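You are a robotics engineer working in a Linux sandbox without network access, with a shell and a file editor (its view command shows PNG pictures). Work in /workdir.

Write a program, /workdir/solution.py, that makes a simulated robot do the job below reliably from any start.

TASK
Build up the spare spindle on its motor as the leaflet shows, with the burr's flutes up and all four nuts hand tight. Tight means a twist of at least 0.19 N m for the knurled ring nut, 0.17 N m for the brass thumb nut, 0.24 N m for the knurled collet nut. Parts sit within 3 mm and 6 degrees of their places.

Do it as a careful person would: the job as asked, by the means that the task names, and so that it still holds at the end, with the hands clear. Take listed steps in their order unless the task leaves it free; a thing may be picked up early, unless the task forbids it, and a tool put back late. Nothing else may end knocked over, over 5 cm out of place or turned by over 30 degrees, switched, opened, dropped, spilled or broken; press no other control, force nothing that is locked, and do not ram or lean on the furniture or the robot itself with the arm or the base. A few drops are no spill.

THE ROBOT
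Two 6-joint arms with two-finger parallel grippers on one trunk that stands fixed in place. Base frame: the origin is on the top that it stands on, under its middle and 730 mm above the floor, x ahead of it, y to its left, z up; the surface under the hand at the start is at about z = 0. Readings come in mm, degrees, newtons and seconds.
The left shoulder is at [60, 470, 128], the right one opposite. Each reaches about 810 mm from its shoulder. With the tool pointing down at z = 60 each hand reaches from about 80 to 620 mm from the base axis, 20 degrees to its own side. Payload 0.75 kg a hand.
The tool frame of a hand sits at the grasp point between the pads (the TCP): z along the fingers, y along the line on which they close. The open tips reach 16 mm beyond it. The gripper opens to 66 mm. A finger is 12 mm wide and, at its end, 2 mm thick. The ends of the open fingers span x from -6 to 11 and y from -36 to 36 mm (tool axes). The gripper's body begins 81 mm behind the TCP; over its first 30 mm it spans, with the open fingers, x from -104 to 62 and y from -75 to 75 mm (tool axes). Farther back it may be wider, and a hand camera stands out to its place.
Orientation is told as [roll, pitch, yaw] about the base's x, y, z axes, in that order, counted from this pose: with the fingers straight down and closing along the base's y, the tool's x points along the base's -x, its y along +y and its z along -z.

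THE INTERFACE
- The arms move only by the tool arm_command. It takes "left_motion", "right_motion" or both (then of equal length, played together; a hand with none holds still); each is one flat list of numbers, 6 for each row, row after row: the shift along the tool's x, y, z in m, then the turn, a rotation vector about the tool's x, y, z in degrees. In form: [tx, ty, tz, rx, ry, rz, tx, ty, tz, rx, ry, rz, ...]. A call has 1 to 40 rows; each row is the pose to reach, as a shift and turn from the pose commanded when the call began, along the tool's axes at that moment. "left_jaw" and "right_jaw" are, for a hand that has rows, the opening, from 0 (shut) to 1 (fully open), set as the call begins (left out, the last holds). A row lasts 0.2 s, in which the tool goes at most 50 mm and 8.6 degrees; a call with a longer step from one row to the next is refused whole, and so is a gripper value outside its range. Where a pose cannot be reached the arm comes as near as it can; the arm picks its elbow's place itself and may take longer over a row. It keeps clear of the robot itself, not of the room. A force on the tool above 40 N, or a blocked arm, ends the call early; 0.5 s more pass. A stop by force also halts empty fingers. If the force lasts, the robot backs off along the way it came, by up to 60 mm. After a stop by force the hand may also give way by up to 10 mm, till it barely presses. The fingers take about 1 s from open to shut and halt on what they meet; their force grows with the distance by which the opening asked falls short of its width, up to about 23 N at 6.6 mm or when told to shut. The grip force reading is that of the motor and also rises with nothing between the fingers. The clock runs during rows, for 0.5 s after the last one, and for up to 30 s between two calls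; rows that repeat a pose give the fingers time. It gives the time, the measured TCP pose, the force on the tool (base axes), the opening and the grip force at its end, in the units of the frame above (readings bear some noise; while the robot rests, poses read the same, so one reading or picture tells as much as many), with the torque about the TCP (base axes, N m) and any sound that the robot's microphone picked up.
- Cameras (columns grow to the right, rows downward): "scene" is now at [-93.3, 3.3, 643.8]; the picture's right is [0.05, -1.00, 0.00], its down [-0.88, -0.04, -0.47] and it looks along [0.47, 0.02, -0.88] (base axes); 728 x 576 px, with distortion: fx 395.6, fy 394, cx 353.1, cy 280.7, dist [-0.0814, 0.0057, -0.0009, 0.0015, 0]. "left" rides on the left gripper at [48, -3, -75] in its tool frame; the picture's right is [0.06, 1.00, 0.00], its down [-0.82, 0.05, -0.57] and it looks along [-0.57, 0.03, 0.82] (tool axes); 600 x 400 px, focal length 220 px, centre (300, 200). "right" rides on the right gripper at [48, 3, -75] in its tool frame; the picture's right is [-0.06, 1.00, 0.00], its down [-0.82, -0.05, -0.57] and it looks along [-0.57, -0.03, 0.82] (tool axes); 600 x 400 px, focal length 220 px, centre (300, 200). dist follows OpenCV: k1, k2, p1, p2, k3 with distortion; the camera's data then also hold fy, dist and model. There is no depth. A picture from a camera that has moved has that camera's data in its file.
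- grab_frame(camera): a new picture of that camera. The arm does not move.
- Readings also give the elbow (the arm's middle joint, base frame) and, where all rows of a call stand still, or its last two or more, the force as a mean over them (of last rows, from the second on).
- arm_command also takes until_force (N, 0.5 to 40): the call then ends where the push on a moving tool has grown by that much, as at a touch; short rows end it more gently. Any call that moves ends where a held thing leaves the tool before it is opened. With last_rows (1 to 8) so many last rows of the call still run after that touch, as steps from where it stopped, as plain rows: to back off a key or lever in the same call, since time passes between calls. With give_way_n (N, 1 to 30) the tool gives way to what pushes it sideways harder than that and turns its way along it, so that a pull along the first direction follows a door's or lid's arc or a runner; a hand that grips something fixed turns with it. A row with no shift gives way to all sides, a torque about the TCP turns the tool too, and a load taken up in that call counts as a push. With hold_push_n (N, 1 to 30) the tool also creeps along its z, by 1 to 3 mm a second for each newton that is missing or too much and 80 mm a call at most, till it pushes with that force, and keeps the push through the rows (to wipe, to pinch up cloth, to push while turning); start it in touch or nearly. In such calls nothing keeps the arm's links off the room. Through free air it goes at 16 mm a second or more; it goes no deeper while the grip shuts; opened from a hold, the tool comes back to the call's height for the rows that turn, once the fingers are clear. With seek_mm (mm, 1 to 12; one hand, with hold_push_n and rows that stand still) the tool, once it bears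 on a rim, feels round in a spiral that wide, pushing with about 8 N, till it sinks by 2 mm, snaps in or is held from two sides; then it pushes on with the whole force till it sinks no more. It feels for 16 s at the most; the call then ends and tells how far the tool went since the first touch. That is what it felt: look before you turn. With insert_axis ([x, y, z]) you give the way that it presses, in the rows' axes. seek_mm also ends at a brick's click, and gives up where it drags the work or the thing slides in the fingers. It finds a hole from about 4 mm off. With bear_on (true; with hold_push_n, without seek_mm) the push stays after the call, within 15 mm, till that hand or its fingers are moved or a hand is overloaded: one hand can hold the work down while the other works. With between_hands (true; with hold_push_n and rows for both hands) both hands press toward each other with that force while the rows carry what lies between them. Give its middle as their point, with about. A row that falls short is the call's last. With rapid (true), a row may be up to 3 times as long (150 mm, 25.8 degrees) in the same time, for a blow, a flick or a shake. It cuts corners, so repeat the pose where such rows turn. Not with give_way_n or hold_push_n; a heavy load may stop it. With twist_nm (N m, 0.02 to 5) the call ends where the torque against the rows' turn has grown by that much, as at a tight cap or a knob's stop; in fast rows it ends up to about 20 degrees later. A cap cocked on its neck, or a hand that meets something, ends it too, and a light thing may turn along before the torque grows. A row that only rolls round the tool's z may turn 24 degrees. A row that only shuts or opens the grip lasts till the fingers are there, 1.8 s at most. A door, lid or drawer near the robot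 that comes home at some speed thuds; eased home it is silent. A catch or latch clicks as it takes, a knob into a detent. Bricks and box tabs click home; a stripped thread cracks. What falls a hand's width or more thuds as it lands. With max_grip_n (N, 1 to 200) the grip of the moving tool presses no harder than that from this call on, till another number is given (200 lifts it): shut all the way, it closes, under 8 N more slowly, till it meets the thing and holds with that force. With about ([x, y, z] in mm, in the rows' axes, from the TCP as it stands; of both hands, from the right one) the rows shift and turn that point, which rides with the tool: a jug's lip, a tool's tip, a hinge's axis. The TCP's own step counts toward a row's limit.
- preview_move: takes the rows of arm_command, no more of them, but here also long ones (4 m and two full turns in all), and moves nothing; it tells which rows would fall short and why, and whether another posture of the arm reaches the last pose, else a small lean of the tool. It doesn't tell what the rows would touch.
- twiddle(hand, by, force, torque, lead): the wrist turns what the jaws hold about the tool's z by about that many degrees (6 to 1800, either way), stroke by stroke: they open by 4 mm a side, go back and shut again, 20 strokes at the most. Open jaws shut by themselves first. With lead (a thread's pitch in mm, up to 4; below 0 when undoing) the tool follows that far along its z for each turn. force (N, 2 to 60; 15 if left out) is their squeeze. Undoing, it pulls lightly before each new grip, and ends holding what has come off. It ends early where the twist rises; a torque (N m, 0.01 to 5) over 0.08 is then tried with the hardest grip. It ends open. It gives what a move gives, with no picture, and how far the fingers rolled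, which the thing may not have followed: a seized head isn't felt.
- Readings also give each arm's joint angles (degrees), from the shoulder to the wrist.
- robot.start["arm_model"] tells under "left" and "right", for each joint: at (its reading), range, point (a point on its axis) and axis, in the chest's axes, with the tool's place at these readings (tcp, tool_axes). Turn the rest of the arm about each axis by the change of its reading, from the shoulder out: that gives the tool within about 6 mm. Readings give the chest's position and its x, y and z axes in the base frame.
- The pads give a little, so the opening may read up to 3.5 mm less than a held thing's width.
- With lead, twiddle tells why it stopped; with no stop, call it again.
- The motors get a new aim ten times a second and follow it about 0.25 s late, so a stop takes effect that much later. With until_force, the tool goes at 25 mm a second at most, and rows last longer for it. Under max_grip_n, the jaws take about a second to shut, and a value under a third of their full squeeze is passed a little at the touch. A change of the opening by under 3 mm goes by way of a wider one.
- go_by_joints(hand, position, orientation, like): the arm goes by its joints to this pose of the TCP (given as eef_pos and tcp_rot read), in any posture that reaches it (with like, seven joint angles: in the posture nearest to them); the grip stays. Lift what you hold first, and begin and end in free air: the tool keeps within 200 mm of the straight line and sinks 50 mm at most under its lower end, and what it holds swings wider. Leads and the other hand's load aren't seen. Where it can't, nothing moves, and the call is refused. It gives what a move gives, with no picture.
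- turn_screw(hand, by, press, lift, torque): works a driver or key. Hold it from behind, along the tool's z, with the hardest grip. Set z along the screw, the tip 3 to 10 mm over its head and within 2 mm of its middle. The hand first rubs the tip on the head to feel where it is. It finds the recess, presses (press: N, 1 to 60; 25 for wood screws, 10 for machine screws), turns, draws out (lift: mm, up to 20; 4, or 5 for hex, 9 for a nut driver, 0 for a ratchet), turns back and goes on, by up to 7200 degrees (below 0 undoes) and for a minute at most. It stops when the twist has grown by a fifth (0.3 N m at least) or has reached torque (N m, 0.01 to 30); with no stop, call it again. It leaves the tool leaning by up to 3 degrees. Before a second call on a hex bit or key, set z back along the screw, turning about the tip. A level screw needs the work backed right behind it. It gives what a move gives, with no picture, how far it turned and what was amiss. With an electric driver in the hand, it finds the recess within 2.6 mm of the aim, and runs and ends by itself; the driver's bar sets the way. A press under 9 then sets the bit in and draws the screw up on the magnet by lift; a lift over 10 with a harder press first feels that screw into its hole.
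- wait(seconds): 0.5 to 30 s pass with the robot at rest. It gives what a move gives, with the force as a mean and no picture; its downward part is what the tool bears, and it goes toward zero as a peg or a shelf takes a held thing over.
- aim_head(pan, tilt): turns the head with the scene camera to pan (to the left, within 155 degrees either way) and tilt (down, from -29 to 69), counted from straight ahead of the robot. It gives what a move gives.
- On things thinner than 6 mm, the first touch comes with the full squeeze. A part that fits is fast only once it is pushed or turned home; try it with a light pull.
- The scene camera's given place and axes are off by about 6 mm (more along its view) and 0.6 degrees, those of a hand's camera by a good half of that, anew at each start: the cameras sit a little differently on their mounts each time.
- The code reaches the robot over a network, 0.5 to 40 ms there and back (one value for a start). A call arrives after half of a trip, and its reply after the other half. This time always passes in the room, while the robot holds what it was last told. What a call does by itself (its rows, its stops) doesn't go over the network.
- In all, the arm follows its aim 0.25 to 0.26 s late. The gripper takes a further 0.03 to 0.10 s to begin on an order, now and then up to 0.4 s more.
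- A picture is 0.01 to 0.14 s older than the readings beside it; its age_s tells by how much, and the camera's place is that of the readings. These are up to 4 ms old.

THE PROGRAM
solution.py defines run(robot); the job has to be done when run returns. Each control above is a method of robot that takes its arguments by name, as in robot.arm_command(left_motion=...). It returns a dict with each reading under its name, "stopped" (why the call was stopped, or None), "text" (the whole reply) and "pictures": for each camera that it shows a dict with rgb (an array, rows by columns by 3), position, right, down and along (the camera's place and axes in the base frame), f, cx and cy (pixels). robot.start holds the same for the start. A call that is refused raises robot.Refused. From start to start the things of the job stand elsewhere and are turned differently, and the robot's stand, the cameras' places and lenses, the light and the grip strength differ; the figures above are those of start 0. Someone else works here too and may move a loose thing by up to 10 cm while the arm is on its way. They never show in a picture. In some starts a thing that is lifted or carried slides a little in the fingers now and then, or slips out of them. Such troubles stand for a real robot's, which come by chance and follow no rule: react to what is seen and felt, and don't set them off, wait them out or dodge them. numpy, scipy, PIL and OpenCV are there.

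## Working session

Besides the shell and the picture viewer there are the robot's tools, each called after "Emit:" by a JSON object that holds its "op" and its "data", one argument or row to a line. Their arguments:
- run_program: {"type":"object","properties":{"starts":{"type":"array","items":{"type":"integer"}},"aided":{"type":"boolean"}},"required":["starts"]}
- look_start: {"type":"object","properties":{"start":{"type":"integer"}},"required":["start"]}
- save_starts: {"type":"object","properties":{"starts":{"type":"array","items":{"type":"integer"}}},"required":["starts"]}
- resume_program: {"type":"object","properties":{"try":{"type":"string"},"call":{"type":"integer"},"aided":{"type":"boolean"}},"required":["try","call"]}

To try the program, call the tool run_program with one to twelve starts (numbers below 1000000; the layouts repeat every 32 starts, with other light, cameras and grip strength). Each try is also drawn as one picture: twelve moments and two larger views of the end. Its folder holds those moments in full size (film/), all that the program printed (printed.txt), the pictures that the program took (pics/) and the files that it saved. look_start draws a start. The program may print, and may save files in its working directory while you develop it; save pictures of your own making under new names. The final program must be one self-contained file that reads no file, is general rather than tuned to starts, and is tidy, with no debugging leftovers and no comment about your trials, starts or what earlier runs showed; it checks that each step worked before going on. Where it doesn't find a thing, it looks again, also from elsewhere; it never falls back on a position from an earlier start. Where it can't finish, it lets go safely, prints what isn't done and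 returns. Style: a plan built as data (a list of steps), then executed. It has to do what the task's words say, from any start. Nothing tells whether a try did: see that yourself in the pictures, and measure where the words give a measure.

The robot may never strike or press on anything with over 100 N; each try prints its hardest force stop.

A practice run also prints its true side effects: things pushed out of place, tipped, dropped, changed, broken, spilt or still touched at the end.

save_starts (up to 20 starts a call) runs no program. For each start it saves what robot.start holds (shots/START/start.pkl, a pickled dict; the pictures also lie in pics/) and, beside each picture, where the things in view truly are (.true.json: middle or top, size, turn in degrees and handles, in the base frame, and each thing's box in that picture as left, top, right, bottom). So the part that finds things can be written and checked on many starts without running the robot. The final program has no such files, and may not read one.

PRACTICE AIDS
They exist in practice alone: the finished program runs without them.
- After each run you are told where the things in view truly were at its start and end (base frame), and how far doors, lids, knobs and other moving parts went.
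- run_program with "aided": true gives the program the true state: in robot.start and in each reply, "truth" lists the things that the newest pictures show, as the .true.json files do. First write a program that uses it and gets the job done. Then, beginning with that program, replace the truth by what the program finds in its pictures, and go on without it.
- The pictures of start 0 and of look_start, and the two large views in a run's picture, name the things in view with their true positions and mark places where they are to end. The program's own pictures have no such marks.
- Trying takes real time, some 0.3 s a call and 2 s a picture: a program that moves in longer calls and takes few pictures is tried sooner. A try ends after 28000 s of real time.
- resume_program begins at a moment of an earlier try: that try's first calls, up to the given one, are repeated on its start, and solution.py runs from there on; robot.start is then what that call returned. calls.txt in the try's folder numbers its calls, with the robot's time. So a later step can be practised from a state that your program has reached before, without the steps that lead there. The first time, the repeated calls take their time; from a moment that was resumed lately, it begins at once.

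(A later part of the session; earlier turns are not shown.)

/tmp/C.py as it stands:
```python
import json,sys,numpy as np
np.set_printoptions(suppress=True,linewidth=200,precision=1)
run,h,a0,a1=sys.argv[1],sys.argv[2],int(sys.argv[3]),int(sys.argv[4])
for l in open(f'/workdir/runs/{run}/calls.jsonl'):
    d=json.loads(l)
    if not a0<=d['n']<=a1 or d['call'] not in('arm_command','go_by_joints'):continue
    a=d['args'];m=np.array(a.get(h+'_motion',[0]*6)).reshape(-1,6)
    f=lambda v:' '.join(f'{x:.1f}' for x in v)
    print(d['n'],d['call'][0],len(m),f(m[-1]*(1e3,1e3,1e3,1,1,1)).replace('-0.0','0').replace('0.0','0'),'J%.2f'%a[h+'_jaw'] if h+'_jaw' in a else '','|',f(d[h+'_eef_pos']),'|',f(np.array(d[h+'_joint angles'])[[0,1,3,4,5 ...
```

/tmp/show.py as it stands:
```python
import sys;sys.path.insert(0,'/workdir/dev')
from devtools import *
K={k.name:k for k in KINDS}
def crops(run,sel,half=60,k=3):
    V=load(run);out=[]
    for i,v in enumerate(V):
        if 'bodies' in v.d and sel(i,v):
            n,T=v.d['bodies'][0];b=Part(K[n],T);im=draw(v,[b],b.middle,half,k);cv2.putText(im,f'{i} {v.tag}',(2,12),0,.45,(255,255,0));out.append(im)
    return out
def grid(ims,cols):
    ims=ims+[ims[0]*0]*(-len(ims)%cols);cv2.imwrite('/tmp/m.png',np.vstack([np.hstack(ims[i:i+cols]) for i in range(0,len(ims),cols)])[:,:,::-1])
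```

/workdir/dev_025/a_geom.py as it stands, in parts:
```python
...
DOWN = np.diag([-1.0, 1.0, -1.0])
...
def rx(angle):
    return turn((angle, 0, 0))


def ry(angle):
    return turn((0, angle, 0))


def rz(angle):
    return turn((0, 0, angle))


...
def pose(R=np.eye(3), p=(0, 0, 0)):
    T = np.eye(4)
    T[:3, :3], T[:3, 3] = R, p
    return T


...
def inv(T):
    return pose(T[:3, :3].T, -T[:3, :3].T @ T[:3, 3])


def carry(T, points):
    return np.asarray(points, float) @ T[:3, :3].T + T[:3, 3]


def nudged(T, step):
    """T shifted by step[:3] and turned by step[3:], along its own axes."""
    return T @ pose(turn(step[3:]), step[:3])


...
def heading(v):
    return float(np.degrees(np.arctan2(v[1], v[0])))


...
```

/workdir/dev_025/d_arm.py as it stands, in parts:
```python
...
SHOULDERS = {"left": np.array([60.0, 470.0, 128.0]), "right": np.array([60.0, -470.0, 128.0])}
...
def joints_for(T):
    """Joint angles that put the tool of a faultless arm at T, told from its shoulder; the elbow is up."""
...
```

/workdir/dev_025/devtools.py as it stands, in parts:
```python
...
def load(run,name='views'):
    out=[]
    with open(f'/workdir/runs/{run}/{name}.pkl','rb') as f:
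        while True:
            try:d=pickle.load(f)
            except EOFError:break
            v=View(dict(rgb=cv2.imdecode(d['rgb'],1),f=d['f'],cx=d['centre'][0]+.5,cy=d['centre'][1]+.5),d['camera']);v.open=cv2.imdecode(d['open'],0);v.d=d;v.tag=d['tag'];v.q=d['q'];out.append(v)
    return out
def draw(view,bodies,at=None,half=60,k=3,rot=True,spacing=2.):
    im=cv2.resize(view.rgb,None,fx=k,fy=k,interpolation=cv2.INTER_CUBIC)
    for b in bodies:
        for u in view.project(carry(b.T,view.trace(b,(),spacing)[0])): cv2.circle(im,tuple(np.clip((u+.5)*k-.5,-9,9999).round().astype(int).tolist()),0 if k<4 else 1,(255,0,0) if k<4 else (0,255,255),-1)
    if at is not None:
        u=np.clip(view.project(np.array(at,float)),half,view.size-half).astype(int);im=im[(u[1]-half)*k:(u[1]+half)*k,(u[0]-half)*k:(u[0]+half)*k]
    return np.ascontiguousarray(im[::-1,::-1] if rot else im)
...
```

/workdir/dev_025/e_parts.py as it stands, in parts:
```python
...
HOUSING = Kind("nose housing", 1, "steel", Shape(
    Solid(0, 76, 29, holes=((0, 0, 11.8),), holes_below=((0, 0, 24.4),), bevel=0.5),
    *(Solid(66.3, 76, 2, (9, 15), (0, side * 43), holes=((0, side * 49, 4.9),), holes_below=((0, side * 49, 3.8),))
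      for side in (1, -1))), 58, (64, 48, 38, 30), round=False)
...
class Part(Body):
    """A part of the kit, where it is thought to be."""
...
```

Emit:
{"op": "run_program", "data": {
  "starts": [187,184,174,175,186,163,173,188,181,191],
  "aided": true
}}

```text
start 187: the program ran to its end; ended at 1315 s after 874 calls; force stops 0; side effects: none; picture: runs/025_start187/film.png
truly, at the start (base frame, mm): steel dowel middle [161.0, -106.0, 27.0], turned 17.0 degrees; steel dowel middle [258.0, -306.0, 27.0], turned -14.0 degrees; end shield middle [254.0, 341.0, 23.0], turned -33.0 degrees; ball bearing middle [384.0, 74.0, 6.0], turned -116.0 degrees; ball bearing middle [465.0, 233.0, 6.0], turned 87.0 degrees; brass spacer middle [37.0, 323.0, 8.0], turned 130.0 degrees; nose housing middle [100.0, 221.0, 50.0], turned -48.0 degrees; dust ring middle [332.0, -284.0, 17.0], turned 87.0 degrees; spring collet middle [134.0, -229.0, 26.0], turned 154.0 degrees; gold trimming burr middle [285.0, -260.0, 43.0], turned -90.0 degrees; knurled ring nut middle [331.0, -144.0, 18.0], turned 171.0 degrees; brass thumb nut middle [211.0, -131.0, 20.0], turned 106.0 degrees; brass thumb nut middle [230.0, -73.0, 20.0], turned -98.0 degrees; knurled collet nut middle [243.0, -264.0, 24.0], turned 37.0 degrees; spindle motor middle [190.0, 30.0, 114.0], turned -90.0 degrees; spindle kit board middle [205.0, 30.0, 12.0], turned -90.0 degrees
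truly, at the end (base frame, mm): steel dowel middle [218.0, 58.0, 97.0], turned -64.0 degrees; steel dowel middle [162.0, 2.0, 97.0], turned -101.0 degrees; end shield middle [190.0, 30.0, 105.0], turned -90.0 degrees; nose housing middle [190.0, 30.0, 142.0], turned -90.0 degrees; dust ring middle [191.0, 30.0, 185.0], turned 166.0 degrees; spring collet middle [191.0, 30.0, 215.0], turned 159.0 degrees; gold trimming burr middle [191.0, 30.0, 233.0], turned -55.0 degrees; brass thumb nut middle [190.0, -19.0, 188.0], turned 82.0 degrees; brass thumb nut middle [190.0, 79.0, 188.0], turned -154.0 degrees; knurled collet nut middle [190.0, 30.0, 220.0], turned 55.0 degrees; spindle leaflet middle [478.0, -250.0, 133.0], turned -88.0 degrees; yellow tray middle [370.0, -755.0, 27.0], turned -90.0 degrees
The spindle is built up.

start 184: the program ran to its end; ended at 1273 s after 856 calls; force stops 0; side effects: none; picture: runs/025_start184/film.png
truly, at the start (base frame, mm): steel dowel middle [363.0, -327.0, 4.0], turned 0.0 degrees; steel dowel middle [251.0, -217.0, 27.0], turned -167.0 degrees; end shield middle [460.0, 346.0, 19.0], turned -96.0 degrees; ball bearing middle [324.0, 378.0, 15.0], turned -96.0 degrees; ball bearing middle [215.0, 342.0, 18.0], turned -129.0 degrees; brass spacer middle [152.0, 276.0, 8.0], turned 102.0 degrees; nose housing middle [337.0, 258.0, 50.0], turned -118.0 degrees; dust ring middle [249.0, -114.0, 17.0], turned 5.0 degrees; spring collet middle [333.0, -94.0, 26.0], turned -23.0 degrees; gold trimming burr middle [385.0, -260.0, 43.0], turned -90.0 degrees; knurled ring nut middle [409.0, -315.0, 15.0], turned 158.0 degrees; brass thumb nut middle [127.0, 206.0, 8.0], turned 49.0 degrees; brass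 thumb nut middle [388.0, 43.0, 20.0], turned -53.0 degrees; knurled collet nut middle [240.0, -327.0, 12.0], turned 112.0 degrees; spindle motor middle [290.0, 30.0, 114.0], turned -90.0 degrees; spindle kit board middle [305.0, 30.0, 12.0], turned -90.0 degrees
truly, at the end (base frame, mm): steel dowel middle [262.0, 3.0, 97.0], turned 121.0 degrees; steel dowel middle [318.0, 59.0, 97.0], turned 127.0 degrees; end shield middle [290.0, 31.0, 105.0], turned -90.0 degrees; nose housing middle [290.0, 30.0, 142.0], turned -90.0 degrees; dust ring middle [290.0, 30.0, 185.0], turned 20.0 degrees; spring collet middle [290.0, 30.0, 215.0], turned -9.0 degrees; gold trimming burr middle [290.0, 30.0, 233.0], turned -20.0 degrees; brass thumb nut middle [290.0, 79.0, 188.0], turned 53.0 degrees; brass thumb nut middle [290.0, -19.0, 188.0], turned -78.0 degrees; knurled collet nut middle [290.0, 30.0, 220.0], turned 21.0 degrees; spindle leaflet middle [551.0, -263.0, 133.0], turned -90.0 degrees
The spindle is built up.

start 174: the program ran to its end; ended at 1416 s after 921 calls; force stops 0; side effects: none; picture: runs/025_start174/film.png
truly, at the start (base frame, mm): steel dowel middle [354.0, -287.0, 27.0], turned -127.0 degrees; steel dowel middle [452.0, -234.0, 4.0], turned -91.0 degrees; end shield middle [473.0, 303.0, 19.0], turned -31.0 degrees; ball bearing middle [412.0, 44.0, 18.0], turned -113.0 degrees; ball bearing middle [156.0, 191.0, 12.0], turned 155.0 degrees; brass spacer middle [454.0, 185.0, 8.0], turned 178.0 degrees; nose housing middle [254.0, 435.0, 29.0], turned -173.0 degrees; dust ring middle [242.0, -323.0, 12.0], turned 170.0 degrees; spring collet middle [438.0, -344.0, 14.0], turned -16.0 degrees; gold trimming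 burr middle [385.0, -260.0, 43.0], turned -90.0 degrees; knurled ring nut middle [228.0, -246.0, 18.0], turned -35.0 degrees; brass thumb nut middle [273.0, -93.0, 20.0], turned -70.0 degrees; brass thumb nut middle [308.0, -186.0, 20.0], turned -147.0 degrees; knurled collet nut middle [252.0, -174.0, 24.0], turned -64.0 degrees; spindle motor middle [290.0, 30.0, 114.0], turned -90.0 degrees; spindle kit board middle [305.0, 30.0, 12.0], turned -90.0 degrees
truly, at the end (base frame, mm): steel dowel middle [262.0, 2.0, 97.0], turned -170.0 degrees; end shield middle [290.0, 30.0, 105.0], turned -90.0 degrees; nose housing middle [289.0, 30.0, 142.0], turned -90.0 degrees; dust ring middle [290.0, 30.0, 185.0], turned -32.0 degrees; spring collet middle [290.0, 31.0, 215.0], turned -5.0 degrees; gold trimming burr middle [290.0, 31.0, 233.0], turned -80.0 degrees; brass thumb nut middle [290.0, 79.0, 188.0], turned -16.0 degrees; brass thumb nut middle [290.0, -19.0, 188.0], turned -175.0 degrees; knurled collet nut middle [290.0, 30.0, 220.0], turned -78.0 degrees; spindle leaflet middle [567.0, -297.0, 133.0], turned -89.0 degrees
The spindle is built up.

start 175: the program ran to its end; ended at 1401 s after 887 calls; force stops 0; side effects: none; picture: runs/025_start175/film.png
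truly, at the start (base frame, mm): steel dowel middle [350.0, 165.0, 4.0], turned -94.0 degrees; steel dowel middle [242.0, -334.0, 15.0], turned -72.0 degrees; end shield middle [343.0, 63.0, 22.0], turned -68.0 degrees; ball bearing middle [78.0, 323.0, 18.0], turned -112.0 degrees; ball bearing middle [240.0, 255.0, 18.0], turned -147.0 degrees; brass spacer middle [367.0, 276.0, 8.0], turned 134.0 degrees; nose housing middle [78.0, 217.0, 50.0], turned 19.0 degrees; dust ring middle [88.0, -339.0, 5.0], turned 136.0 degrees; spring collet middle [29.0, -121.0, 14.0], turned 157.0 degrees; gold trimming burr middle [285.0, -260.0, 43.0], turned -90.0 degrees; knurled ring nut middle [93.0, 30.0, 18.0], turned 170.0 degrees; brass thumb nut middle [246.0, -178.0, 20.0], turned -138.0 degrees; brass thumb nut middle [333.0, -256.0, 20.0], turned -89.0 degrees; knurled collet nut middle [77.0, -213.0, 24.0], turned 116.0 degrees; spindle motor middle [190.0, 30.0, 114.0], turned -90.0 degrees; spindle leaflet middle [465.0, -253.0, 133.0], turned -88.0 degrees
truly, at the end (base frame, mm): steel dowel middle [218.0, 58.0, 97.0], turned 101.0 degrees; end shield middle [190.0, 30.0, 105.0], turned -90.0 degrees; nose housing middle [190.0, 31.0, 142.0], turned 90.0 degrees; dust ring middle [190.0, 31.0, 185.0], turned -5.0 degrees; spring collet middle [190.0, 31.0, 215.0], turned 60.0 degrees; gold trimming burr middle [190.0, 31.0, 233.0], turned -55.0 degrees; brass thumb nut middle [190.0, 80.0, 188.0], turned -67.0 degrees; brass thumb nut middle [190.0, -18.0, 188.0], turned -116.0 degrees; knurled collet nut middle [190.0, 31.0, 220.0], turned 128.0 degrees; spindle leaflet middle [465.0, -253.0, 133.0], turned -88.0 degrees; yellow tray middle [370.0, -755.0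, 27.0], turned -90.0 degrees
The spindle is built up.

start 186: the program ran to its end; ended at 1334 s after 866 calls; force stops 0; side effects: none; picture: runs/025_start186/film.png
truly, at the start (base frame, mm): steel dowel middle [194.0, -94.0, 27.0], turned 170.0 degrees; steel dowel middle [451.0, -99.0, 4.0], turned -89.0 degrees; end shield middle [398.0, 216.0, 23.0], turned -5.0 degrees; ball bearing middle [55.0, 328.0, 6.0], turned -90.0 degrees; ball bearing middle [228.0, 237.0, 18.0], turned 63.0 degrees; brass spacer middle [250.0, 409.0, 8.0], turned -32.0 degrees; nose housing middle [465.0, 338.0, 38.0], turned -148.0 degrees; dust ring middle [280.0, -370.0, 5.0], turned 177.0 degrees; spring collet middle [427.0, -36.0, 26.0], turned -156.0 degrees; gold trimming burr middle [385.0, -260.0, 43.0], turned -90.0 degrees; knurled ring nut middle [308.0, -159.0, 18.0], turned 63.0 degrees; brass thumb nut middle [464.0, 21.0, 8.0], turned -28.0 degrees; brass thumb nut middle [197.0, -198.0, 20.0], turned 167.0 degrees; knurled collet nut middle [274.0, -270.0, 24.0], turned -57.0 degrees; spindle motor middle [290.0, 30.0, 114.0], turned -90.0 degrees; spindle kit board middle [305.0, 30.0, 12.0], turned -90.0 degrees
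truly, at the end (base frame, mm): steel dowel middle [318.0, 58.0, 97.0], turned 83.0 degrees; steel dowel middle [262.0, 2.0, 97.0], turned -93.0 degrees; end shield middle [291.0, 30.0, 105.0], turned -90.0 degrees; nose housing middle [290.0, 30.0, 142.0], turned 90.0 degrees; dust ring middle [290.0, 30.0, 185.0], turned 157.0 degrees; spring collet middle [290.0, 30.0, 215.0], turned -157.0 degrees; gold trimming burr middle [290.0, 31.0, 233.0], turned -81.0 degrees; brass thumb nut middle [290.0, 79.0, 188.0], turned -48.0 degrees; brass thumb nut middle [290.0, -19.0, 188.0], turned 115.0 degrees; knurled collet nut middle [290.0, 30.0, 220.0], turned -110.0 degrees; spindle leaflet middle [565.0, -234.0, 133.0], turned -90.0 degrees
The spindle is built up.

start 163: the program ran to its end; ended at 1270 s after 838 calls; force stops 0; side effects: none; picture: runs/025_start163/film.png
truly, at the start (base frame, mm): steel dowel middle [158.0, -249.0, 4.0], turned -90.0 degrees; steel dowel middle [200.0, -21.0, 27.0], turned 38.0 degrees; end shield middle [139.0, 294.0, 19.0], turned -40.0 degrees; ball bearing middle [343.0, 364.0, 18.0], turned -34.0 degrees; ball bearing middle [553.0, 45.0, 6.0], turned -132.0 degrees; brass spacer middle [453.0, 230.0, 8.0], turned 177.0 degrees; nose housing middle [335.0, 240.0, 50.0], turned 13.0 degrees; dust ring middle [273.0, -385.0, 5.0], turned -74.0 degrees; spring collet middle [421.0, 50.0, 26.0], turned 104.0 degrees; gold trimming burr middle [385.0, -260.0, 43.0], turned -90.0 degrees; knurled ring nut middle [474.0, 53.0, 6.0], turned 54.0 degrees; brass thumb nut middle [130.0, -119.0, 8.0], turned -61.0 degrees; brass thumb nut middle [375.0, -68.0, 20.0], turned 128.0 degrees; knurled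 collet nut middle [140.0, -212.0, 12.0], turned -102.0 degrees; spindle motor middle [290.0, 30.0, 114.0], turned -90.0 degrees; spindle kit board middle [305.0, 30.0, 12.0], turned -90.0 degrees
truly, at the end (base frame, mm): steel dowel middle [262.0, 2.0, 97.0], turned -141.0 degrees; steel dowel middle [318.0, 58.0, 97.0], turned -47.0 degrees; end shield middle [290.0, 29.0, 105.0], turned 90.0 degrees; nose housing middle [290.0, 30.0, 142.0], turned -90.0 degrees; dust ring middle [290.0, 30.0, 185.0], turned -104.0 degrees; spring collet middle [290.0, 30.0, 215.0], turned 62.0 degrees; gold trimming burr middle [290.0, 31.0, 233.0], turned -30.0 degrees; brass thumb nut middle [290.0, -19.0, 188.0], turned -101.0 degrees; brass thumb nut middle [290.0, 79.0, 188.0], turned 129.0 degrees; knurled collet nut middle [290.0, 30.0, 220.0], turned -160.0 degrees; spindle leaflet middle [584.0, -228.0, 133.0], turned -90.0 degrees
The spindle is built up.

start 173: the program ran to its end; ended at 1398 s after 893 calls; force stops 1, the hardest at 40 N; side effects: none; picture: runs/025_start173/film.png
truly, at the start (base frame, mm): steel dowel middle [337.0, 45.0, 27.0], turned 170.0 degrees; steel dowel middle [215.0, -234.0, 27.0], turned 153.0 degrees; end shield middle [406.0, 135.0, 20.0], turned -135.0 degrees; ball bearing middle [330.0, 367.0, 18.0], turned -74.0 degrees; ball bearing middle [283.0, 148.0, 18.0], turned -93.0 degrees; brass spacer middle [405.0, 276.0, 8.0], turned -76.0 degrees; nose housing middle [105.0, 283.0, 34.0], turned -163.0 degrees; dust ring middle [177.0, -131.0, 17.0], turned -157.0 degrees; spring collet middle [115.0, -147.0, 14.0], turned 113.0 degrees; gold trimming burr middle [335.0, -260.0, 43.0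], turned -90.0 degrees; knurled ring nut middle [465.0, 20.0, 6.0], turned -114.0 degrees; brass thumb nut middle [92.0, -192.0, 8.0], turned 27.0 degrees; brass thumb nut middle [218.0, -321.0, 8.0], turned 108.0 degrees; knurled collet nut middle [133.0, -246.0, 24.0], turned -93.0 degrees; spindle motor middle [240.0, 30.0, 114.0], turned -90.0 degrees; spindle leaflet middle [518.0, -318.0, 133.0], turned -88.0 degrees
truly, at the end (base frame, mm): steel dowel middle [268.0, 58.0, 97.0], turned 101.0 degrees; end shield middle [241.0, 30.0, 105.0], turned 90.0 degrees; nose housing middle [240.0, 30.0, 142.0], turned 90.0 degrees; dust ring middle [240.0, 29.0, 185.0], turned -152.0 degrees; spring collet middle [240.0, 30.0, 215.0], turned 129.0 degrees; gold trimming burr middle [241.0, 30.0, 233.0], turned -49.0 degrees; brass thumb nut middle [240.0, 79.0, 188.0], turned 107.0 degrees; brass thumb nut middle [240.0, -19.0, 188.0], turned 50.0 degrees; knurled collet nut middle [240.0, 30.0, 220.0], turned -38.0 degrees; spindle leaflet middle [518.0, -318.0, 133.0], turned -88.0 degrees
The spindle is built up.

start 188: the program ran to its end; ended at 1382 s after 870 calls; force stops 0; side effects: none; picture: runs/025_start188/film.png
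truly, at the start (base frame, mm): steel dowel middle [201.0, -43.0, 27.0], turned 55.0 degrees; steel dowel middle [168.0, 105.0, 15.0], turned -147.0 degrees; end shield middle [326.0, 199.0, 23.0], turned -171.0 degrees; ball bearing middle [77.0, 338.0, 6.0], turned 25.0 degrees; ball bearing middle [503.0, 212.0, 6.0], turned 53.0 degrees; brass spacer middle [303.0, 381.0, 15.0], turned 170.0 degrees; nose housing middle [84.0, 200.0, 29.0], turned 104.0 degrees; dust ring middle [170.0, -195.0, 15.0], turned -81.0 degrees; spring collet middle [449.0, -65.0, 8.0], turned 92.0 degrees; gold trimming burr middle [385.0, -260.0, 43.0], turned -90.0 degrees; knurled ring nut middle [272.0, -176.0, 18.0], turned 38.0 degrees; brass thumb nut middle [425.0, -267.0, 20.0], turned -66.0 degrees; brass thumb nut middle [446.0, -171.0, 8.0], turned 166.0 degrees; knurled collet nut middle [335.0, -231.0, 24.0], turned 125.0 degrees; spindle motor middle [290.0, 30.0, 114.0], turned -90.0 degrees; spindle kit board middle [305.0, 30.0, 12.0], turned -90.0 degrees
truly, at the end (base frame, mm): steel dowel middle [262.0, 2.0, 97.0], turned 0.0 degrees; steel dowel middle [318.0, 58.0, 97.0], turned 98.0 degrees; end shield middle [289.0, 30.0, 105.0], turned 90.0 degrees; nose housing middle [290.0, 30.0, 142.0], turned -90.0 degrees; dust ring middle [290.0, 30.0, 185.0], turned 159.0 degrees; spring collet middle [290.0, 31.0, 215.0], turned 150.0 degrees; gold trimming burr middle [290.0, 30.0, 233.0], turned -30.0 degrees; brass thumb nut middle [290.0, -19.0, 188.0], turned -61.0 degrees; brass thumb nut middle [290.0, 79.0, 188.0], turned -98.0 degrees; knurled collet nut middle [290.0, 30.0, 220.0], turned 152.0 degrees; spindle leaflet middle [574.0, -270.0, 133.0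], turned -90.0 degrees
The spindle is built up.

start 181: the program ran to its end; ended at 1234 s after 814 calls; force stops 0; side effects: none; picture: runs/025_start181/film.png
truly, at the start (base frame, mm): steel dowel middle [483.0, 53.0, 15.0], turned 107.0 degrees; steel dowel middle [387.0, -337.0, 15.0], turned -163.0 degrees; end shield middle [265.0, 222.0, 23.0], turned -134.0 degrees; ball bearing middle [452.0, 300.0, 13.0], turned -113.0 degrees; ball bearing middle [67.0, 163.0, 6.0], turned -76.0 degrees; brass spacer middle [478.0, 142.0, 8.0], turned -8.0 degrees; nose housing middle [299.0, 419.0, 38.0], turned -178.0 degrees; dust ring middle [322.0, -119.0, 17.0], turned 51.0 degrees; spring collet middle [244.0, -113.0, 26.0], turned 72.0 degrees; gold trimming burr middle [385.0, -260.0, 43.0], turned -90.0 degrees; knurled ring nut middle [249.0, -245.0, 18.0], turned 97.0 degrees; brass thumb nut middle [451.0, 50.0, 11.0], turned -96.0 degrees; brass thumb nut middle [159.0, -254.0, 8.0], turned -161.0 degrees; knurled collet nut middle [434.0, -240.0, 24.0], turned 85.0 degrees; spindle motor middle [290.0, 30.0, 114.0], turned -90.0 degrees; spindle kit board middle [305.0, 30.0, 12.0], turned -90.0 degrees
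truly, at the end (base frame, mm): steel dowel middle [262.0, 2.0, 97.0], turned -127.0 degrees; end shield middle [290.0, 30.0, 105.0], turned -90.0 degrees; nose housing middle [290.0, 31.0, 142.0], turned 90.0 degrees; dust ring middle [290.0, 30.0, 185.0], turned 81.0 degrees; spring collet middle [290.0, 30.0, 215.0], turned 77.0 degrees; gold trimming burr middle [290.0, 30.0, 233.0], turned -30.0 degrees; brass thumb nut middle [290.0, 79.0, 188.0], turned -129.0 degrees; brass thumb nut middle [290.0, -19.0, 188.0], turned 173.0 degrees; knurled collet nut middle [290.0, 30.0, 220.0], turned 145.0 degrees; spindle leaflet middle [573.0, -276.0, 133.0], turned -90.0 degrees
The spindle is built up.

start 191: the program ran to its end; ended at 1237 s after 852 calls; force stops 0; side effects: none; picture: runs/025_start191/film.png
truly, at the start (base frame, mm): steel dowel middle [340.0, -70.0, 15.0], turned 28.0 degrees; steel dowel middle [343.0, 82.0, 15.0], turned -134.0 degrees; end shield middle [265.0, 195.0, 23.0], turned -90.0 degrees; ball bearing middle [389.0, 199.0, 6.0], turned -15.0 degrees; ball bearing middle [-5.0, 314.0, 6.0], turned 86.0 degrees; brass spacer middle [325.0, 294.0, 20.0], turned -66.0 degrees; nose housing middle [110.0, 187.0, 50.0], turned 33.0 degrees; dust ring middle [70.0, -223.0, 15.0], turned -107.0 degrees; spring collet middle [383.0, -8.0, 14.0], turned -41.0 degrees; gold trimming burr middle [285.0, -260.0, 43.0], turned -90.0 degrees; knurled ring nut middle [186.0, -157.0, 18.0], turned 78.0 degrees; brass thumb nut middle [292.0, 102.0, 20.0], turned -124.0 degrees; brass thumb nut middle [191.0, -321.0, 10.0], turned 64.0 degrees; knurled collet nut middle [289.0, -10.0, 24.0], turned -126.0 degrees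; spindle motor middle [190.0, 30.0, 114.0], turned -90.0 degrees; spindle leaflet middle [477.0, -263.0, 133.0], turned -88.0 degrees
truly, at the end (base frame, mm): steel dowel middle [162.0, 3.0, 97.0], turned -12.0 degrees; steel dowel middle [218.0, 59.0, 97.0], turned 126.0 degrees; end shield middle [189.0, 31.0, 105.0], turned -90.0 degrees; nose housing middle [190.0, 31.0, 142.0], turned 90.0 degrees; dust ring middle [190.0, 31.0, 185.0], turned 131.0 degrees; spring collet middle [190.0, 30.0, 215.0], turned -32.0 degrees; gold trimming burr middle [190.0, 30.0, 233.0], turned -63.0 degrees; brass thumb nut middle [190.0, 80.0, 188.0], turned -178.0 degrees; brass thumb nut middle [190.0, -18.0, 188.0], turned -146.0 degrees; knurled collet nut middle [190.0, 31.0, 220.0], turned -88.0 degrees; spindle leaflet middle [477.0, -263.0, 133.0], turned -88.0 degrees; yellow tray middle [370.0, -755.0, 27.0], turned -90.0 degrees
The spindle is built up.
```

```bash
cd /workdir; for s in 187 184 174 175 186 163 173 188 181 191; do echo "--- $s"; /tmp/L 025 $s | awk '/^==/{h=$0} /TROUBLE|peck|MOTOR|NO VIEW|^ #|Traceback/{if(h){print h;h=""}print}' | cut -c1-150; done; /tmp/L 025 173 | grep -B14 -A8 "passed its limit" | cut -c1-170 | head -40
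```

```text
--- 187
== end shield (189.4, 92)
 peck 189.8
 peck 189.9
 peck 190.3
--- 184
--- 174
== steel dowel (48.3, 27)
 TROUBLE the steel dowel is not between the fingers (97.2, 38)
== end shield (282.0, 133)
 peck 194.1
--- 175
== ball bearing (243.7, 144)
 # 166 arm_command heard: thud | stopped in row 40 (left hand): the held thing left the tool
 TROUBLE the ball bearing slipped from the fingers (294.6, 167)
== nose housing (640.0, 377)
 peck 121.2
== brass thumb nut (697.1, 427)
 peck 186.9
== spring collet (1108.8, 702)
 # 715 arm_command stopped in row 9 (right hand): the held thing left the tool
 TROUBLE the spring collet slipped from the fingers (1137.2, 716)
--- 186
== steel dowel (130.9, 61)
 TROUBLE the steel dowel is not between the fingers (185.8, 73)
--- 163
--- 173
== knurled ring nut (411.6, 268)
 TROUBLE the knurled ring nut is not between the fingers (427.6, 278)
 TROUBLE the knurled ring nut is not where it was (441.2, 284)
== nose housing (621.2, 393)
 # 423 arm_command stopped in row 6 (left hand): the force on the tool passed its limit at 40 N (the readings are from after the stop)
--- 188
== nose housing (609.6, 380)
 peck 124.4
 peck 124.9
 peck 125.0
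 peck 126.7
--- 181
--- 191
 grip nose housing left 14.4 lean 70 [30.19 0. 20.46] to [ 57. 180.] 1 [-77. -11. 142. -1. 60. -3.] [-30. 46. 81. -35. 115. 149.]
 close 0.74 [-0.15 -0.25 0. -0.08 0.11 0.41] 0.8 TRUE [-135. 253. 34.] tilt 83 yaw -163.0
 at [ 0.1 -0.01 1.6 0.04 0.23 -0.03] [-0.8, 0.0, 3.0]
 shut 57.5 [ 0.25 0.03 1.83 0.04 0.23 -0.03]
 fits ([0.2, 0.2, -0.3, -1.3, -0.0, -1.6], 0.23) ([1.8, -0.5, 1.4, 2.1, 8.7, 2.3], 0.75) 0.65
 held foot [ 59.28 180.13 25.05] mid [ 53.57 180.67 62.61] 8.7 TRUE [ 53. 181. 62.] tilt 8 yaw 116.0
 fits ([-0.1, -0.2, 0.0, 1.8, 0.1, 0.4], 0.74) ([-0.1, -0.2, 0.0, 1.8, 0.1, 0.4], 0.74) 0.83
 held foot [ 57.71 181.05 25. ] mid [ 57.81 180.73 63. ] 0.5 TRUE [ 56. 179. 64.] tilt 1 yaw 119.0
 down 4.2 [ 0.05 -0.66] 17.1 [-4.9, 3.2, -0.4] 0.2
 down 1.8 [-0.28 -0.15] 15.3 [-4.4, 2.3, 4.6] 0.2
 down 0.6 [ 0.15 -0.44] 14.7 [-2.6, 0.8, 2.9] 0.1
 down 0.4 [ 0.36 -0.38] 14.3 [-3.1, 2.0, 6.1] 0.1
 down 2.4 [0.91 0.17] 11.9 [-3.9, 0.7, 0.2] 0.1
 down 0.3 [0.85 0.06] 11.6 [-6.6, 3.3, 4.3] 0.1
 # 423 arm_command stopped in row 6 (left hand): the force on the tool passed its limit at 40 N (the readings are from after the stop)
 inspect nose housing [ 57.04 178.29 49.86] 0 True 0.7 127 TRUE [ 56. 179. 50.] tilt 0 yaw 121.0
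 grip nose housing left 0.3 lean 10 [12.11 -0. 73.23] to [0 0] 1 [-48. -1. 121. -0. 50. -7.] [-67. 16. 79. -2. 74. 5.]
 close 0.88 [ 0.02 0.29 -0.09 0.15 -0.09 0.08] 0.58 TRUE [ 56. 179. 50.] tilt 0 yaw 121.0
 at [-1.38 0.52 -0.24 0.02 -0.48 -0.18] [1.4, -1.7, 0.8]
 shut 57.1 [-1.52 0.66 -0.22 0.04 -0.47 -0.08]
 fits ([-0.2, -0.5, -0.2, 0.3, -0.3, 0.0], 0.66) ([-0.2, -0.5, -0.2, 0.3, -0.3, 0.0], 0.66) 0.77
 held foot [ -0.6 -0.37 228.98] mid [ -0.23 -0.66 266.98] 0.7 TRUE [ 0. -1. 267.] tilt 1 yaw 90.0
 down 2.6 [-0.34 0.15] 220.9 [1.5, -2.9, -1.2] 0.8
```

```bash
cd /workdir; python /tmp/C.py 025_start173 left 418 428 | cut -c1-200; /tmp/L 025 173 "== knurled ring" "== nose" | grep -v "^ down\|hover\|^ W" | cut -c1-200 | head -14; for s in 174 186; do /tmp/L 025 $s | grep -B6 -A9 "TROUBLE" | grep -v "^ down\|fits" | cut -c1-170; done;  /tmp/L 025 188 "== nose" "== brass" | tail -n 46 | cut -c1-130
```

```text
418 a 1 2.2 0 0.4 -0.1 -0.1 0  | 303.1 206.4 47.9 | 28.6 49.0 80.3 41.0 118.6 -145.4 | -3 1 3 -0.07 57.5
419 a 1 0.9 -0.1 -0.1 0 0 0.1  | 303.3 206.5 47.5 | 28.6 49.1 80.3 41.0 118.6 -145.4 | -3 2 6 -0.13 57.5
420 a 1 1.8 0.1 0.2 0 0 0.1  | 303.8 207.0 45.1 | 28.5 49.4 80.1 40.9 118.5 -145.5 | -4 1 0 -0.04 57.5
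421 a 1 0.1 0.2 -0.4 -0.2 -0.1 -0.2  | 303.8 206.9 44.8 | 28.5 49.5 80.1 40.9 118.5 -145.6 | -7 3 4 0.11 57.5
422 a 2 0 0 0 0 0 0 J1.00 | 304.0 207.1 43.7 | 28.5 49.7 80.1 40.9 118.5 -145.6 | -4 3 2 -0.03 66.0
423 a 8 46.5 0.2 -17.6 0 -0.2 0  | 314.0 204.2 43.3 | 28.6 51.8 75.7 40.7 120.8 -143.6 | 5 -2 1 -0.08 66.0
424 g 1 0 0 0 0 0 0  | 313.9 204.2 43.3 | 28.6 51.8 75.7 40.7 120.8 -143.7 | -2 2 2 0.01 66.0
425 a 2 0 0 0 0 0 0 J1.00 | 313.9 204.2 43.4 | 28.6 51.8 75.7 40.7 120.8 -143.6 | -2 2 2 0.04 66.0
426 a 31 -137.8 -57.0 23.4 -94.3 28.1 -89.1 J1.00 | 257.8 244.7 176.7 | 48.1 -18.9 120.5 1.0 65.0 2.6 | 3 -3 2 -0.02 66.0
428 a 6 -34.5 -1.0 56.8 -1.0 3.4 -3.7 J1.00 | 287.0 214.1 130.0 | 48.4 -6.2 116.9 0.2 59.3 7.0 | -2 4 0 0.0 66.0
== knurled ring nut (411.6, 268)
 inspect knurled ring nut [225.58 -9.76 5.17] 0 True 0.64 65 TRUE [225. -10. 6.] tilt 0 yaw -114.0
 grip knurled ring nut left 1.0 lean 10 [ 2.13 0. 19.6 ] to [0 0] 1 [-48. 51. 49. -1. 69. -6.] [-68. 16. 79. -1. 74. -0.]
 close 0.94 [ 0.09 0.03 -0.13 -0.06 -0.07 0. ] 0.63 TRUE [225. -10. 6.] tilt 0 yaw -114.0
 at [-0.46 -0.09 -1.38 0.01 -0.01 0.05] [1.0, -0.3, 0.3]
 shut 0.0 [-0.52 0.27 -1.28 -0.09 -0. 0.05]
 TROUBLE the knurled ring nut is not between the fingers (427.6, 278)
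 sits 0.57 0.57 [ 0.02 -0.12 155.69] 1.0
 TRUE [290. -86. 6.] tilt 0 yaw -122.0 (435.4, 282)
 inspect knurled ring nut [228.04 -20.6 19.53] 90 True 0.09 -21 TRUE [290. -86. 6.] tilt 0 yaw -122.0
 TROUBLE the knurled ring nut is not where it was (441.2, 284)
 sits 0.63 0.63 [ 0.05 -0.29 155.69] 1.4
 TRUE [290. -86. 6.] tilt 0 yaw -122.0 (447.1, 286)
 found [('ring nut', [291.0, -85.0, 5.0], 0, 0.58), ('ust ring', [-63.0, -161.0, 17.0], 0, 0.79), ('ing burr', [95.0, -290.0, 42.0], 1, 0.87), ('humb nut', [-148.0, -222.0, 7.0], 0, 0.83), ('humb nut'
 inspect steel dowel [ 161.1 -264.66 11.29] 67 False 0.88 28 TRUE [ 162. -264. 4.] tilt 90 yaw -91.0
 inspect steel dowel [ 161.45 -264.46 9.55] 72 False 0.76 36 TRUE [ 162. -264. 4.] tilt 90 yaw -91.0
 grip steel dowel right 8.5 lean 60 [22.78 0. 25.2 ] to [28 28] 1 [ 36. 21. 102. -12. 48. -146.] [ 47. 54. 44. 56. 90. -104.]
 close 0.95 [-0.23 0.15 0.04 -2.39 0.55 -0. ] 0.52 TRUE [ 162. -264. 4.] tilt 90 yaw -91.0
 at [-0.58 -0.44 -0.37 0.01 -0.35 -0.34] [-0.1, -0.2, 0.5]
 shut 0.3 [ 0.68 -0.44 -0.15 -0.15 0.21 0.19]
 TROUBLE the steel dowel is not between the fingers (97.2, 38)
 sits 0.11 0.27 [27.66 27.43 87.16] 2.8
 TRUE [ 162. -264. 4.] tilt 90 yaw -91.0 (110.9, 43)
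 inspect steel dowel [ 160.42 -265.97 11.71] 70 False 0.85 26 TRUE [ 162. -264. 4.] tilt 90 yaw -91.0
 inspect steel dowel [ 161.87 -263.11 3.58] 90 True 0.49 13 TRUE [ 162. -264. 4.] tilt 90 yaw -91.0
 inspect steel dowel [ 162.61 -263.16 3.63] 90 True 0.5 20 TRUE [ 162. -264. 4.] tilt 90 yaw -91.0
 grip steel dowel right 17.6 lean 70 [-12.1 0. 22.83] to [ 20. -266.] 0 [ 38. 21. 106. -23. 40. 47.] [ 44. -3. 137. -3. 26. -6.]
 close 0.92 [-0.03 0.5 -0.13 0.28 0.01 0. ] 0.7 TRUE [ 162. -264. 4.] tilt 90 yaw -91.0
 at [ 0.64 0.11 0.27 -0.04 0.17 -0.17] [-1.2, -0.7, -1.7]
 shut 7.1 [-0.36 0.71 0.2 -0.2 -0.03 -0.25]
 inspect steel dowel [ 161.86 -132.24 9.74] 55 False 0.79 18 TRUE [ 161. -129. 4.] tilt 90 yaw -89.0
 inspect steel dowel [ 161.84 -130.66 7.52] 76 False 0.74 30 TRUE [ 161. -129. 4.] tilt 90 yaw -89.0
 grip steel dowel right 12.9 lean 60 [22.78 0. 31.2 ] to [-28 -28] 1 [ 43. 29. 91. 4. 41. -141.] [ 86. 21. 103. -75. 57. 117.]
 close 0.79 [ 0.45 -0.53 0.36 -2.94 0.36 0. ] 0.42 TRUE [ 161. -129. 4.] tilt 90 yaw -89.0
 at [ 0.16 -0.29 -0.25 -0.06 -0.1 0.13] [-4.7, -4.2, 0.4]
 shut 0.0 [ 0.83 -0.89 -0.26 0.15 -0.01 0.01]
 TROUBLE the steel dowel is not between the fingers (185.8, 73)
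 sits 0.15 0.23 [-28.66 -28.86 87.02] 2.0
 TRUE [28. 28. 97.] tilt 0 yaw 83.0 (201.1, 78)
 inspect steel dowel [ 162.49 -128.14 3.52] 90 True 0.95 17 TRUE [ 161. -129. 4.] tilt 90 yaw -89.0
 inspect steel dowel [ 160.39 -128.3 3.57] 90 True 0.72 29 TRUE [ 161. -129. 4.] tilt 90 yaw -89.0
 grip steel dowel right 15.7 lean 70 [-12.1 0. 22.83] to [-181. -117.] 0 [ 49. 35. 80. -19. 54. 63.] [ 82. 5. 129. 1. 26. 3.]
 close 0.98 [-0.06 -0.81 0.68 -0.22 -0.01 0.01] 0.74 TRUE [ 161. -129. 4.] tilt 90 yaw -89.0
 at [ 0.65 -0.18 -0.07 0.18 0.1 -0.06] [-4.4, -5.4, -0.7]
 shut 6.6 [ 0. 0.61 -0.07 -0.05 0.08 -0.43]
 down 2.5 [0.43 0.71] 134.6 [0.6, -1.4, 0.4] 0.4
 down 2.3 [0.24 0.6 ] 132.3 [0.1, -1.0, 0.3] 0.6
 down 2.6 [0.32 0.05] 129.7 [-0.7, -0.5, -0.1] 0.6
 down 2.1 [ 0.3 -0.78] 127.5 [-0.6, 0.4, -0.2] 0.5
 down 2.8 [0.28 0.04] 124.7 [-1.1, 0.6, -0.4] 0.7
 down 0.6 [ 0.39 -0.43] 124.1 [0.6, -2.3, 2.9] 0.3
 down 0.0 [ 1.06 -0.9 ] 124.1 [-1.1, -1.4, 6.4] 0.7
 down -0.0 [ 1.1 -1. ] 124.1 [-0.7, 2.6, 5.9] 0.9
 fits ([-0.0, 0.0, 0.0, -0.2, 0.1, -0.1], 0.9) ([-0.0, -0.3, -0.0, 4.0, -0.0, 2.3], 0.94) 0.93
 held foot [ 0.92 -0.93 124.28] mid [ 0.41 -0.98 162.28] 0.8 TRUE [ 0. -1. 162.] tilt 1 yaw -96.0
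 peck 124.4
 down 0.2 [ 0.39 -0.81] 124.2 [-1.4, 0.1, 3.0] 0.2
 down 0.2 [ 0.72 -0.97] 124.0 [-0.5, -0.5, 3.7] 0.4
 down -0.0 [ 0.86 -0.98] 124.0 [-1.2, 0.4, 4.2] 0.6
 fits ([-0.0, -0.0, 0.0, 0.1, 0.1, 0.1], 0.89) ([-0.0, -0.3, -0.0, 4.2, -0.1, 2.5], 0.93) 0.93
 held foot [ 0.61 -0.95 124.19] mid [ 0.27 -0.98 162.19] 0.5 TRUE [ 0. -1. 162.] tilt 0 yaw -96.0
 peck 124.9
 down 0.7 [0.11 0.06] 124.2 [0.1, -2.3, 1.9] 0.2
 down 0.1 [ 0.56 -0.42] 124.1 [-1.2, -1.9, 3.0] 0.2
 down -0.0 [ 0.57 -0.94] 124.1 [-1.2, 0.6, 3.9] 0.3
 down 0.1 [ 0.93 -1.07] 124.1 [-1.0, -1.8, 6.0] 0.6
 fits ([0.0, -0.0, -0.0, -0.0, -0.0, 0.0], 0.9) ([-0.0, -0.3, -0.1, 4.1, -0.2, 2.4], 0.94) 0.94
 held foot [ 0.96 -0.8 124.35] mid [ 0.52 -0.86 162.35] 0.7 TRUE [ 0. -1. 162.] tilt 1 yaw -95.0
 peck 125.0
 down 0.9 [ 0.17 -0.75] 124.1 [0.0, -0.5, 1.1] 0.1
 down -0.0 [ 0.5 -0.89] 124.2 [1.6, -2.1, 3.4] 0.2
 down 0.1 [ 0.52 -0.98] 124.1 [-1.3, 2.3, 4.4] 0.3
 down -0.1 [ 0.76 -1.01] 124.2 [-1.4, 1.7, 5.6] 0.5
 fits ([-0.0, 0.0, 0.0, -0.0, 0.0, -0.0], 0.89) ([-0.0, -0.3, -0.0, 4.1, -0.1, 2.4], 0.95) 0.92
 held foot [ 0.7 -0.95 124.28] mid [ 0.3 -1.02 162.28] 0.6 TRUE [ 0. -1. 162.] tilt 0 yaw -95.0
 peck 126.7
 down 1.0 [0.31 0.43] 125.7 [-0.4, -2.8, 1.5] 0.3
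 down 1.4 [0.1 0.14] 124.2 [-0.6, 1.0, 0.1] 0.4
 down 1.8 [0.18 0.51] 122.4 [1.1, -2.5, 0.8] 0.3
 down 1.7 [0.38 0.53] 120.7 [0.6, -1.0, 0.1] 0.4
 down 2.6 [0.55 0.3 ] 118.1 [0.3, -0.7, 0.0] 0.4
 down 2.5 [0.55 0.79] 115.6 [0.4, -2.7, 0.2] 0.2
 down 2.2 [0.33 0.51] 113.4 [-0.1, -2.0, 0.0] 0.3
 down 2.5 [0.22 0.59] 110.8 [0.0, -1.7, -0.1] 0.3
 down 2.7 [0.19 0.47] 108.1 [0.0, -2.0, 0.3] 0.3
 down 2.7 [0.18 0.44] 105.4 [0.6, -1.6, 0.7] 0.3
 down 1.1 [0.4 0.39] 104.3 [-0.9, -1.2, 1.8] 0.2
 down -0.0 [0.42 0.38] 104.3 [-0.4, -0.3, 3.3] 0.2
 down 0.1 [0.55 0.22] 104.2 [-1.3, -0.1, 4.6] 0.3
 sits 1.02 1.02 [ 0.18 0.2 104.35] 0.4
 TRUE [ 0. 0. 142.] tilt 0 yaw -90.0 (704.3, 457)
```

```bash
cd /workdir; export OPENBLAS_NUM_THREADS=1; cat > /tmp/a173.py <<'E'
import sys;sys.path.insert(0,'/tmp')
from show import *
for l in open('/workdir/runs/025_start173/calls.jsonl'):
    d=json.loads(l)
    if d['n'] in(422,423):
        r,p,y=d['left_tcp_rot'];T=pose(rz(y)@ry(p)@rx(r)@DOWN,d['left_eef_pos']);print(d['n'],T[:3].round(2),d['extra'],d['left_wrist_torque'],d['left_elbow'])
        if d['n']==422:T0=T
        else:
            for row in np.reshape(d['args']['left_motion'],(-1,6)):
                P=nudged(T0,row*(1e3,1e3,1e3,1,1,1));print(P[:3,3].round(),joints_for(inv(pose(p=SHOULDERS['left']))@P).round(1))
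V=load('025_start188');S=[v for v in V if v.tag=='hand' and 'housing' in v.d['bodies'][0][0]]
print(len(S));ims=[]
for v in S[-5:-1]:
    T=v.d['bodies'][0][1];print(heading(T[:3,0]));ims.append(draw(v,[Part(HOUSING,T)],carry(T,(0,0,50)),150,2))
grid(ims,2)
E
timeout 200 python /tmp/a173.py; python - <<'E'
import pickle;s=pickle.load(open('/workdir/shots/0/start.pkl','rb'));print([j['range'] for j in s['arm_model']['left']['joints']] if 'joints' in s['arm_model']['left'] else s['arm_model']['left'])
E
```

```text
422 [[  0.2    0.15  -0.97 304.  ]
 [  0.09  -0.99  -0.13 207.1 ]
 [ -0.98  -0.06  -0.21  43.7 ]] [] [-0.02, 0.06, -0.03] [294.6, 343.4, 277.3]
423 [[  0.19   0.13  -0.97 314.  ]
 [  0.1   -0.99  -0.11 204.2 ]
 [ -0.98  -0.08  -0.2   43.3 ]] ['stopped in row 6 (left hand): the force on the tool passed its limit at 40 N (the readings are from after the stop); the commanded pose is now the measured one'] [0.06, -0.53, -0.08] [295.3, 342.6, 268.0]
[308. 209.  39.] [-28.   50.7  79.2 -40.6 118.8 145.8]
[311. 210.  34.] [-27.8  51.7  78.2 -40.4 118.8 146. ]
[314. 210.  28.] [-27.5  52.8  77.1 -40.1 118.9 146.2]
[317. 211.  23.] [-27.3  53.9  76.  -39.9 119.  146.3]
[321. 212.  18.] [-27.1  55.1  74.8 -39.7 119.2 146.5]
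[324. 212.  12.] [-26.9  56.2  73.6 -39.5 119.3 146.5]
[327. 213.   7.] [-26.7  57.3  72.4 -39.3 119.5 146.6]
[330. 213.   2.] [-26.4  58.5  71.1 -39.1 119.7 146.7]
5
-1.0305184978475082
-0.23064155973656233
-0.4003682445446241
-0.2866079143589918
{'at': [49.6, 5.83, 0.0, 64.74, 0.01, 110.32, 49.42], 'range': [[-175.0, 175.0], [-104.0, 70.0], [0.0, 0.0], [2.0, 178.0], [-175.0, 175.0], [-105.0, 126.0], [-175.0, 175.0]], 'point': [[60.0, 470.0, -48.0], [60.0, 470.0, 0.0], [60.0, 470.0, 0.0], [118.2, 401.7, 292.4], [240.4, 258.0, 359.0], [301.5, 186.2, 392.2], [300.5, 187.5, 287.5]], 'axis': [[0.0, 0.0, -1.0], [0.7615, 0.6482, 0.0], [0.0, 0.0, 0.0], [0.7615, 0.6482, 0.0], [-0.6113, 0.7181, -0.3327], [0.7615, 0.6481, -0.0002], [0.0102, -0.0117, 0.9999]], 'slides': [False, False, False, False, False, False, False], 'tcp': [299.6, 188.6, 192.5], 'tool_axes': [[-1.0, 0.0022, 0.0094], [0.0023, 0.9999, 0.0117], [-0.0094, 0.0117, -0.9999]]}
```

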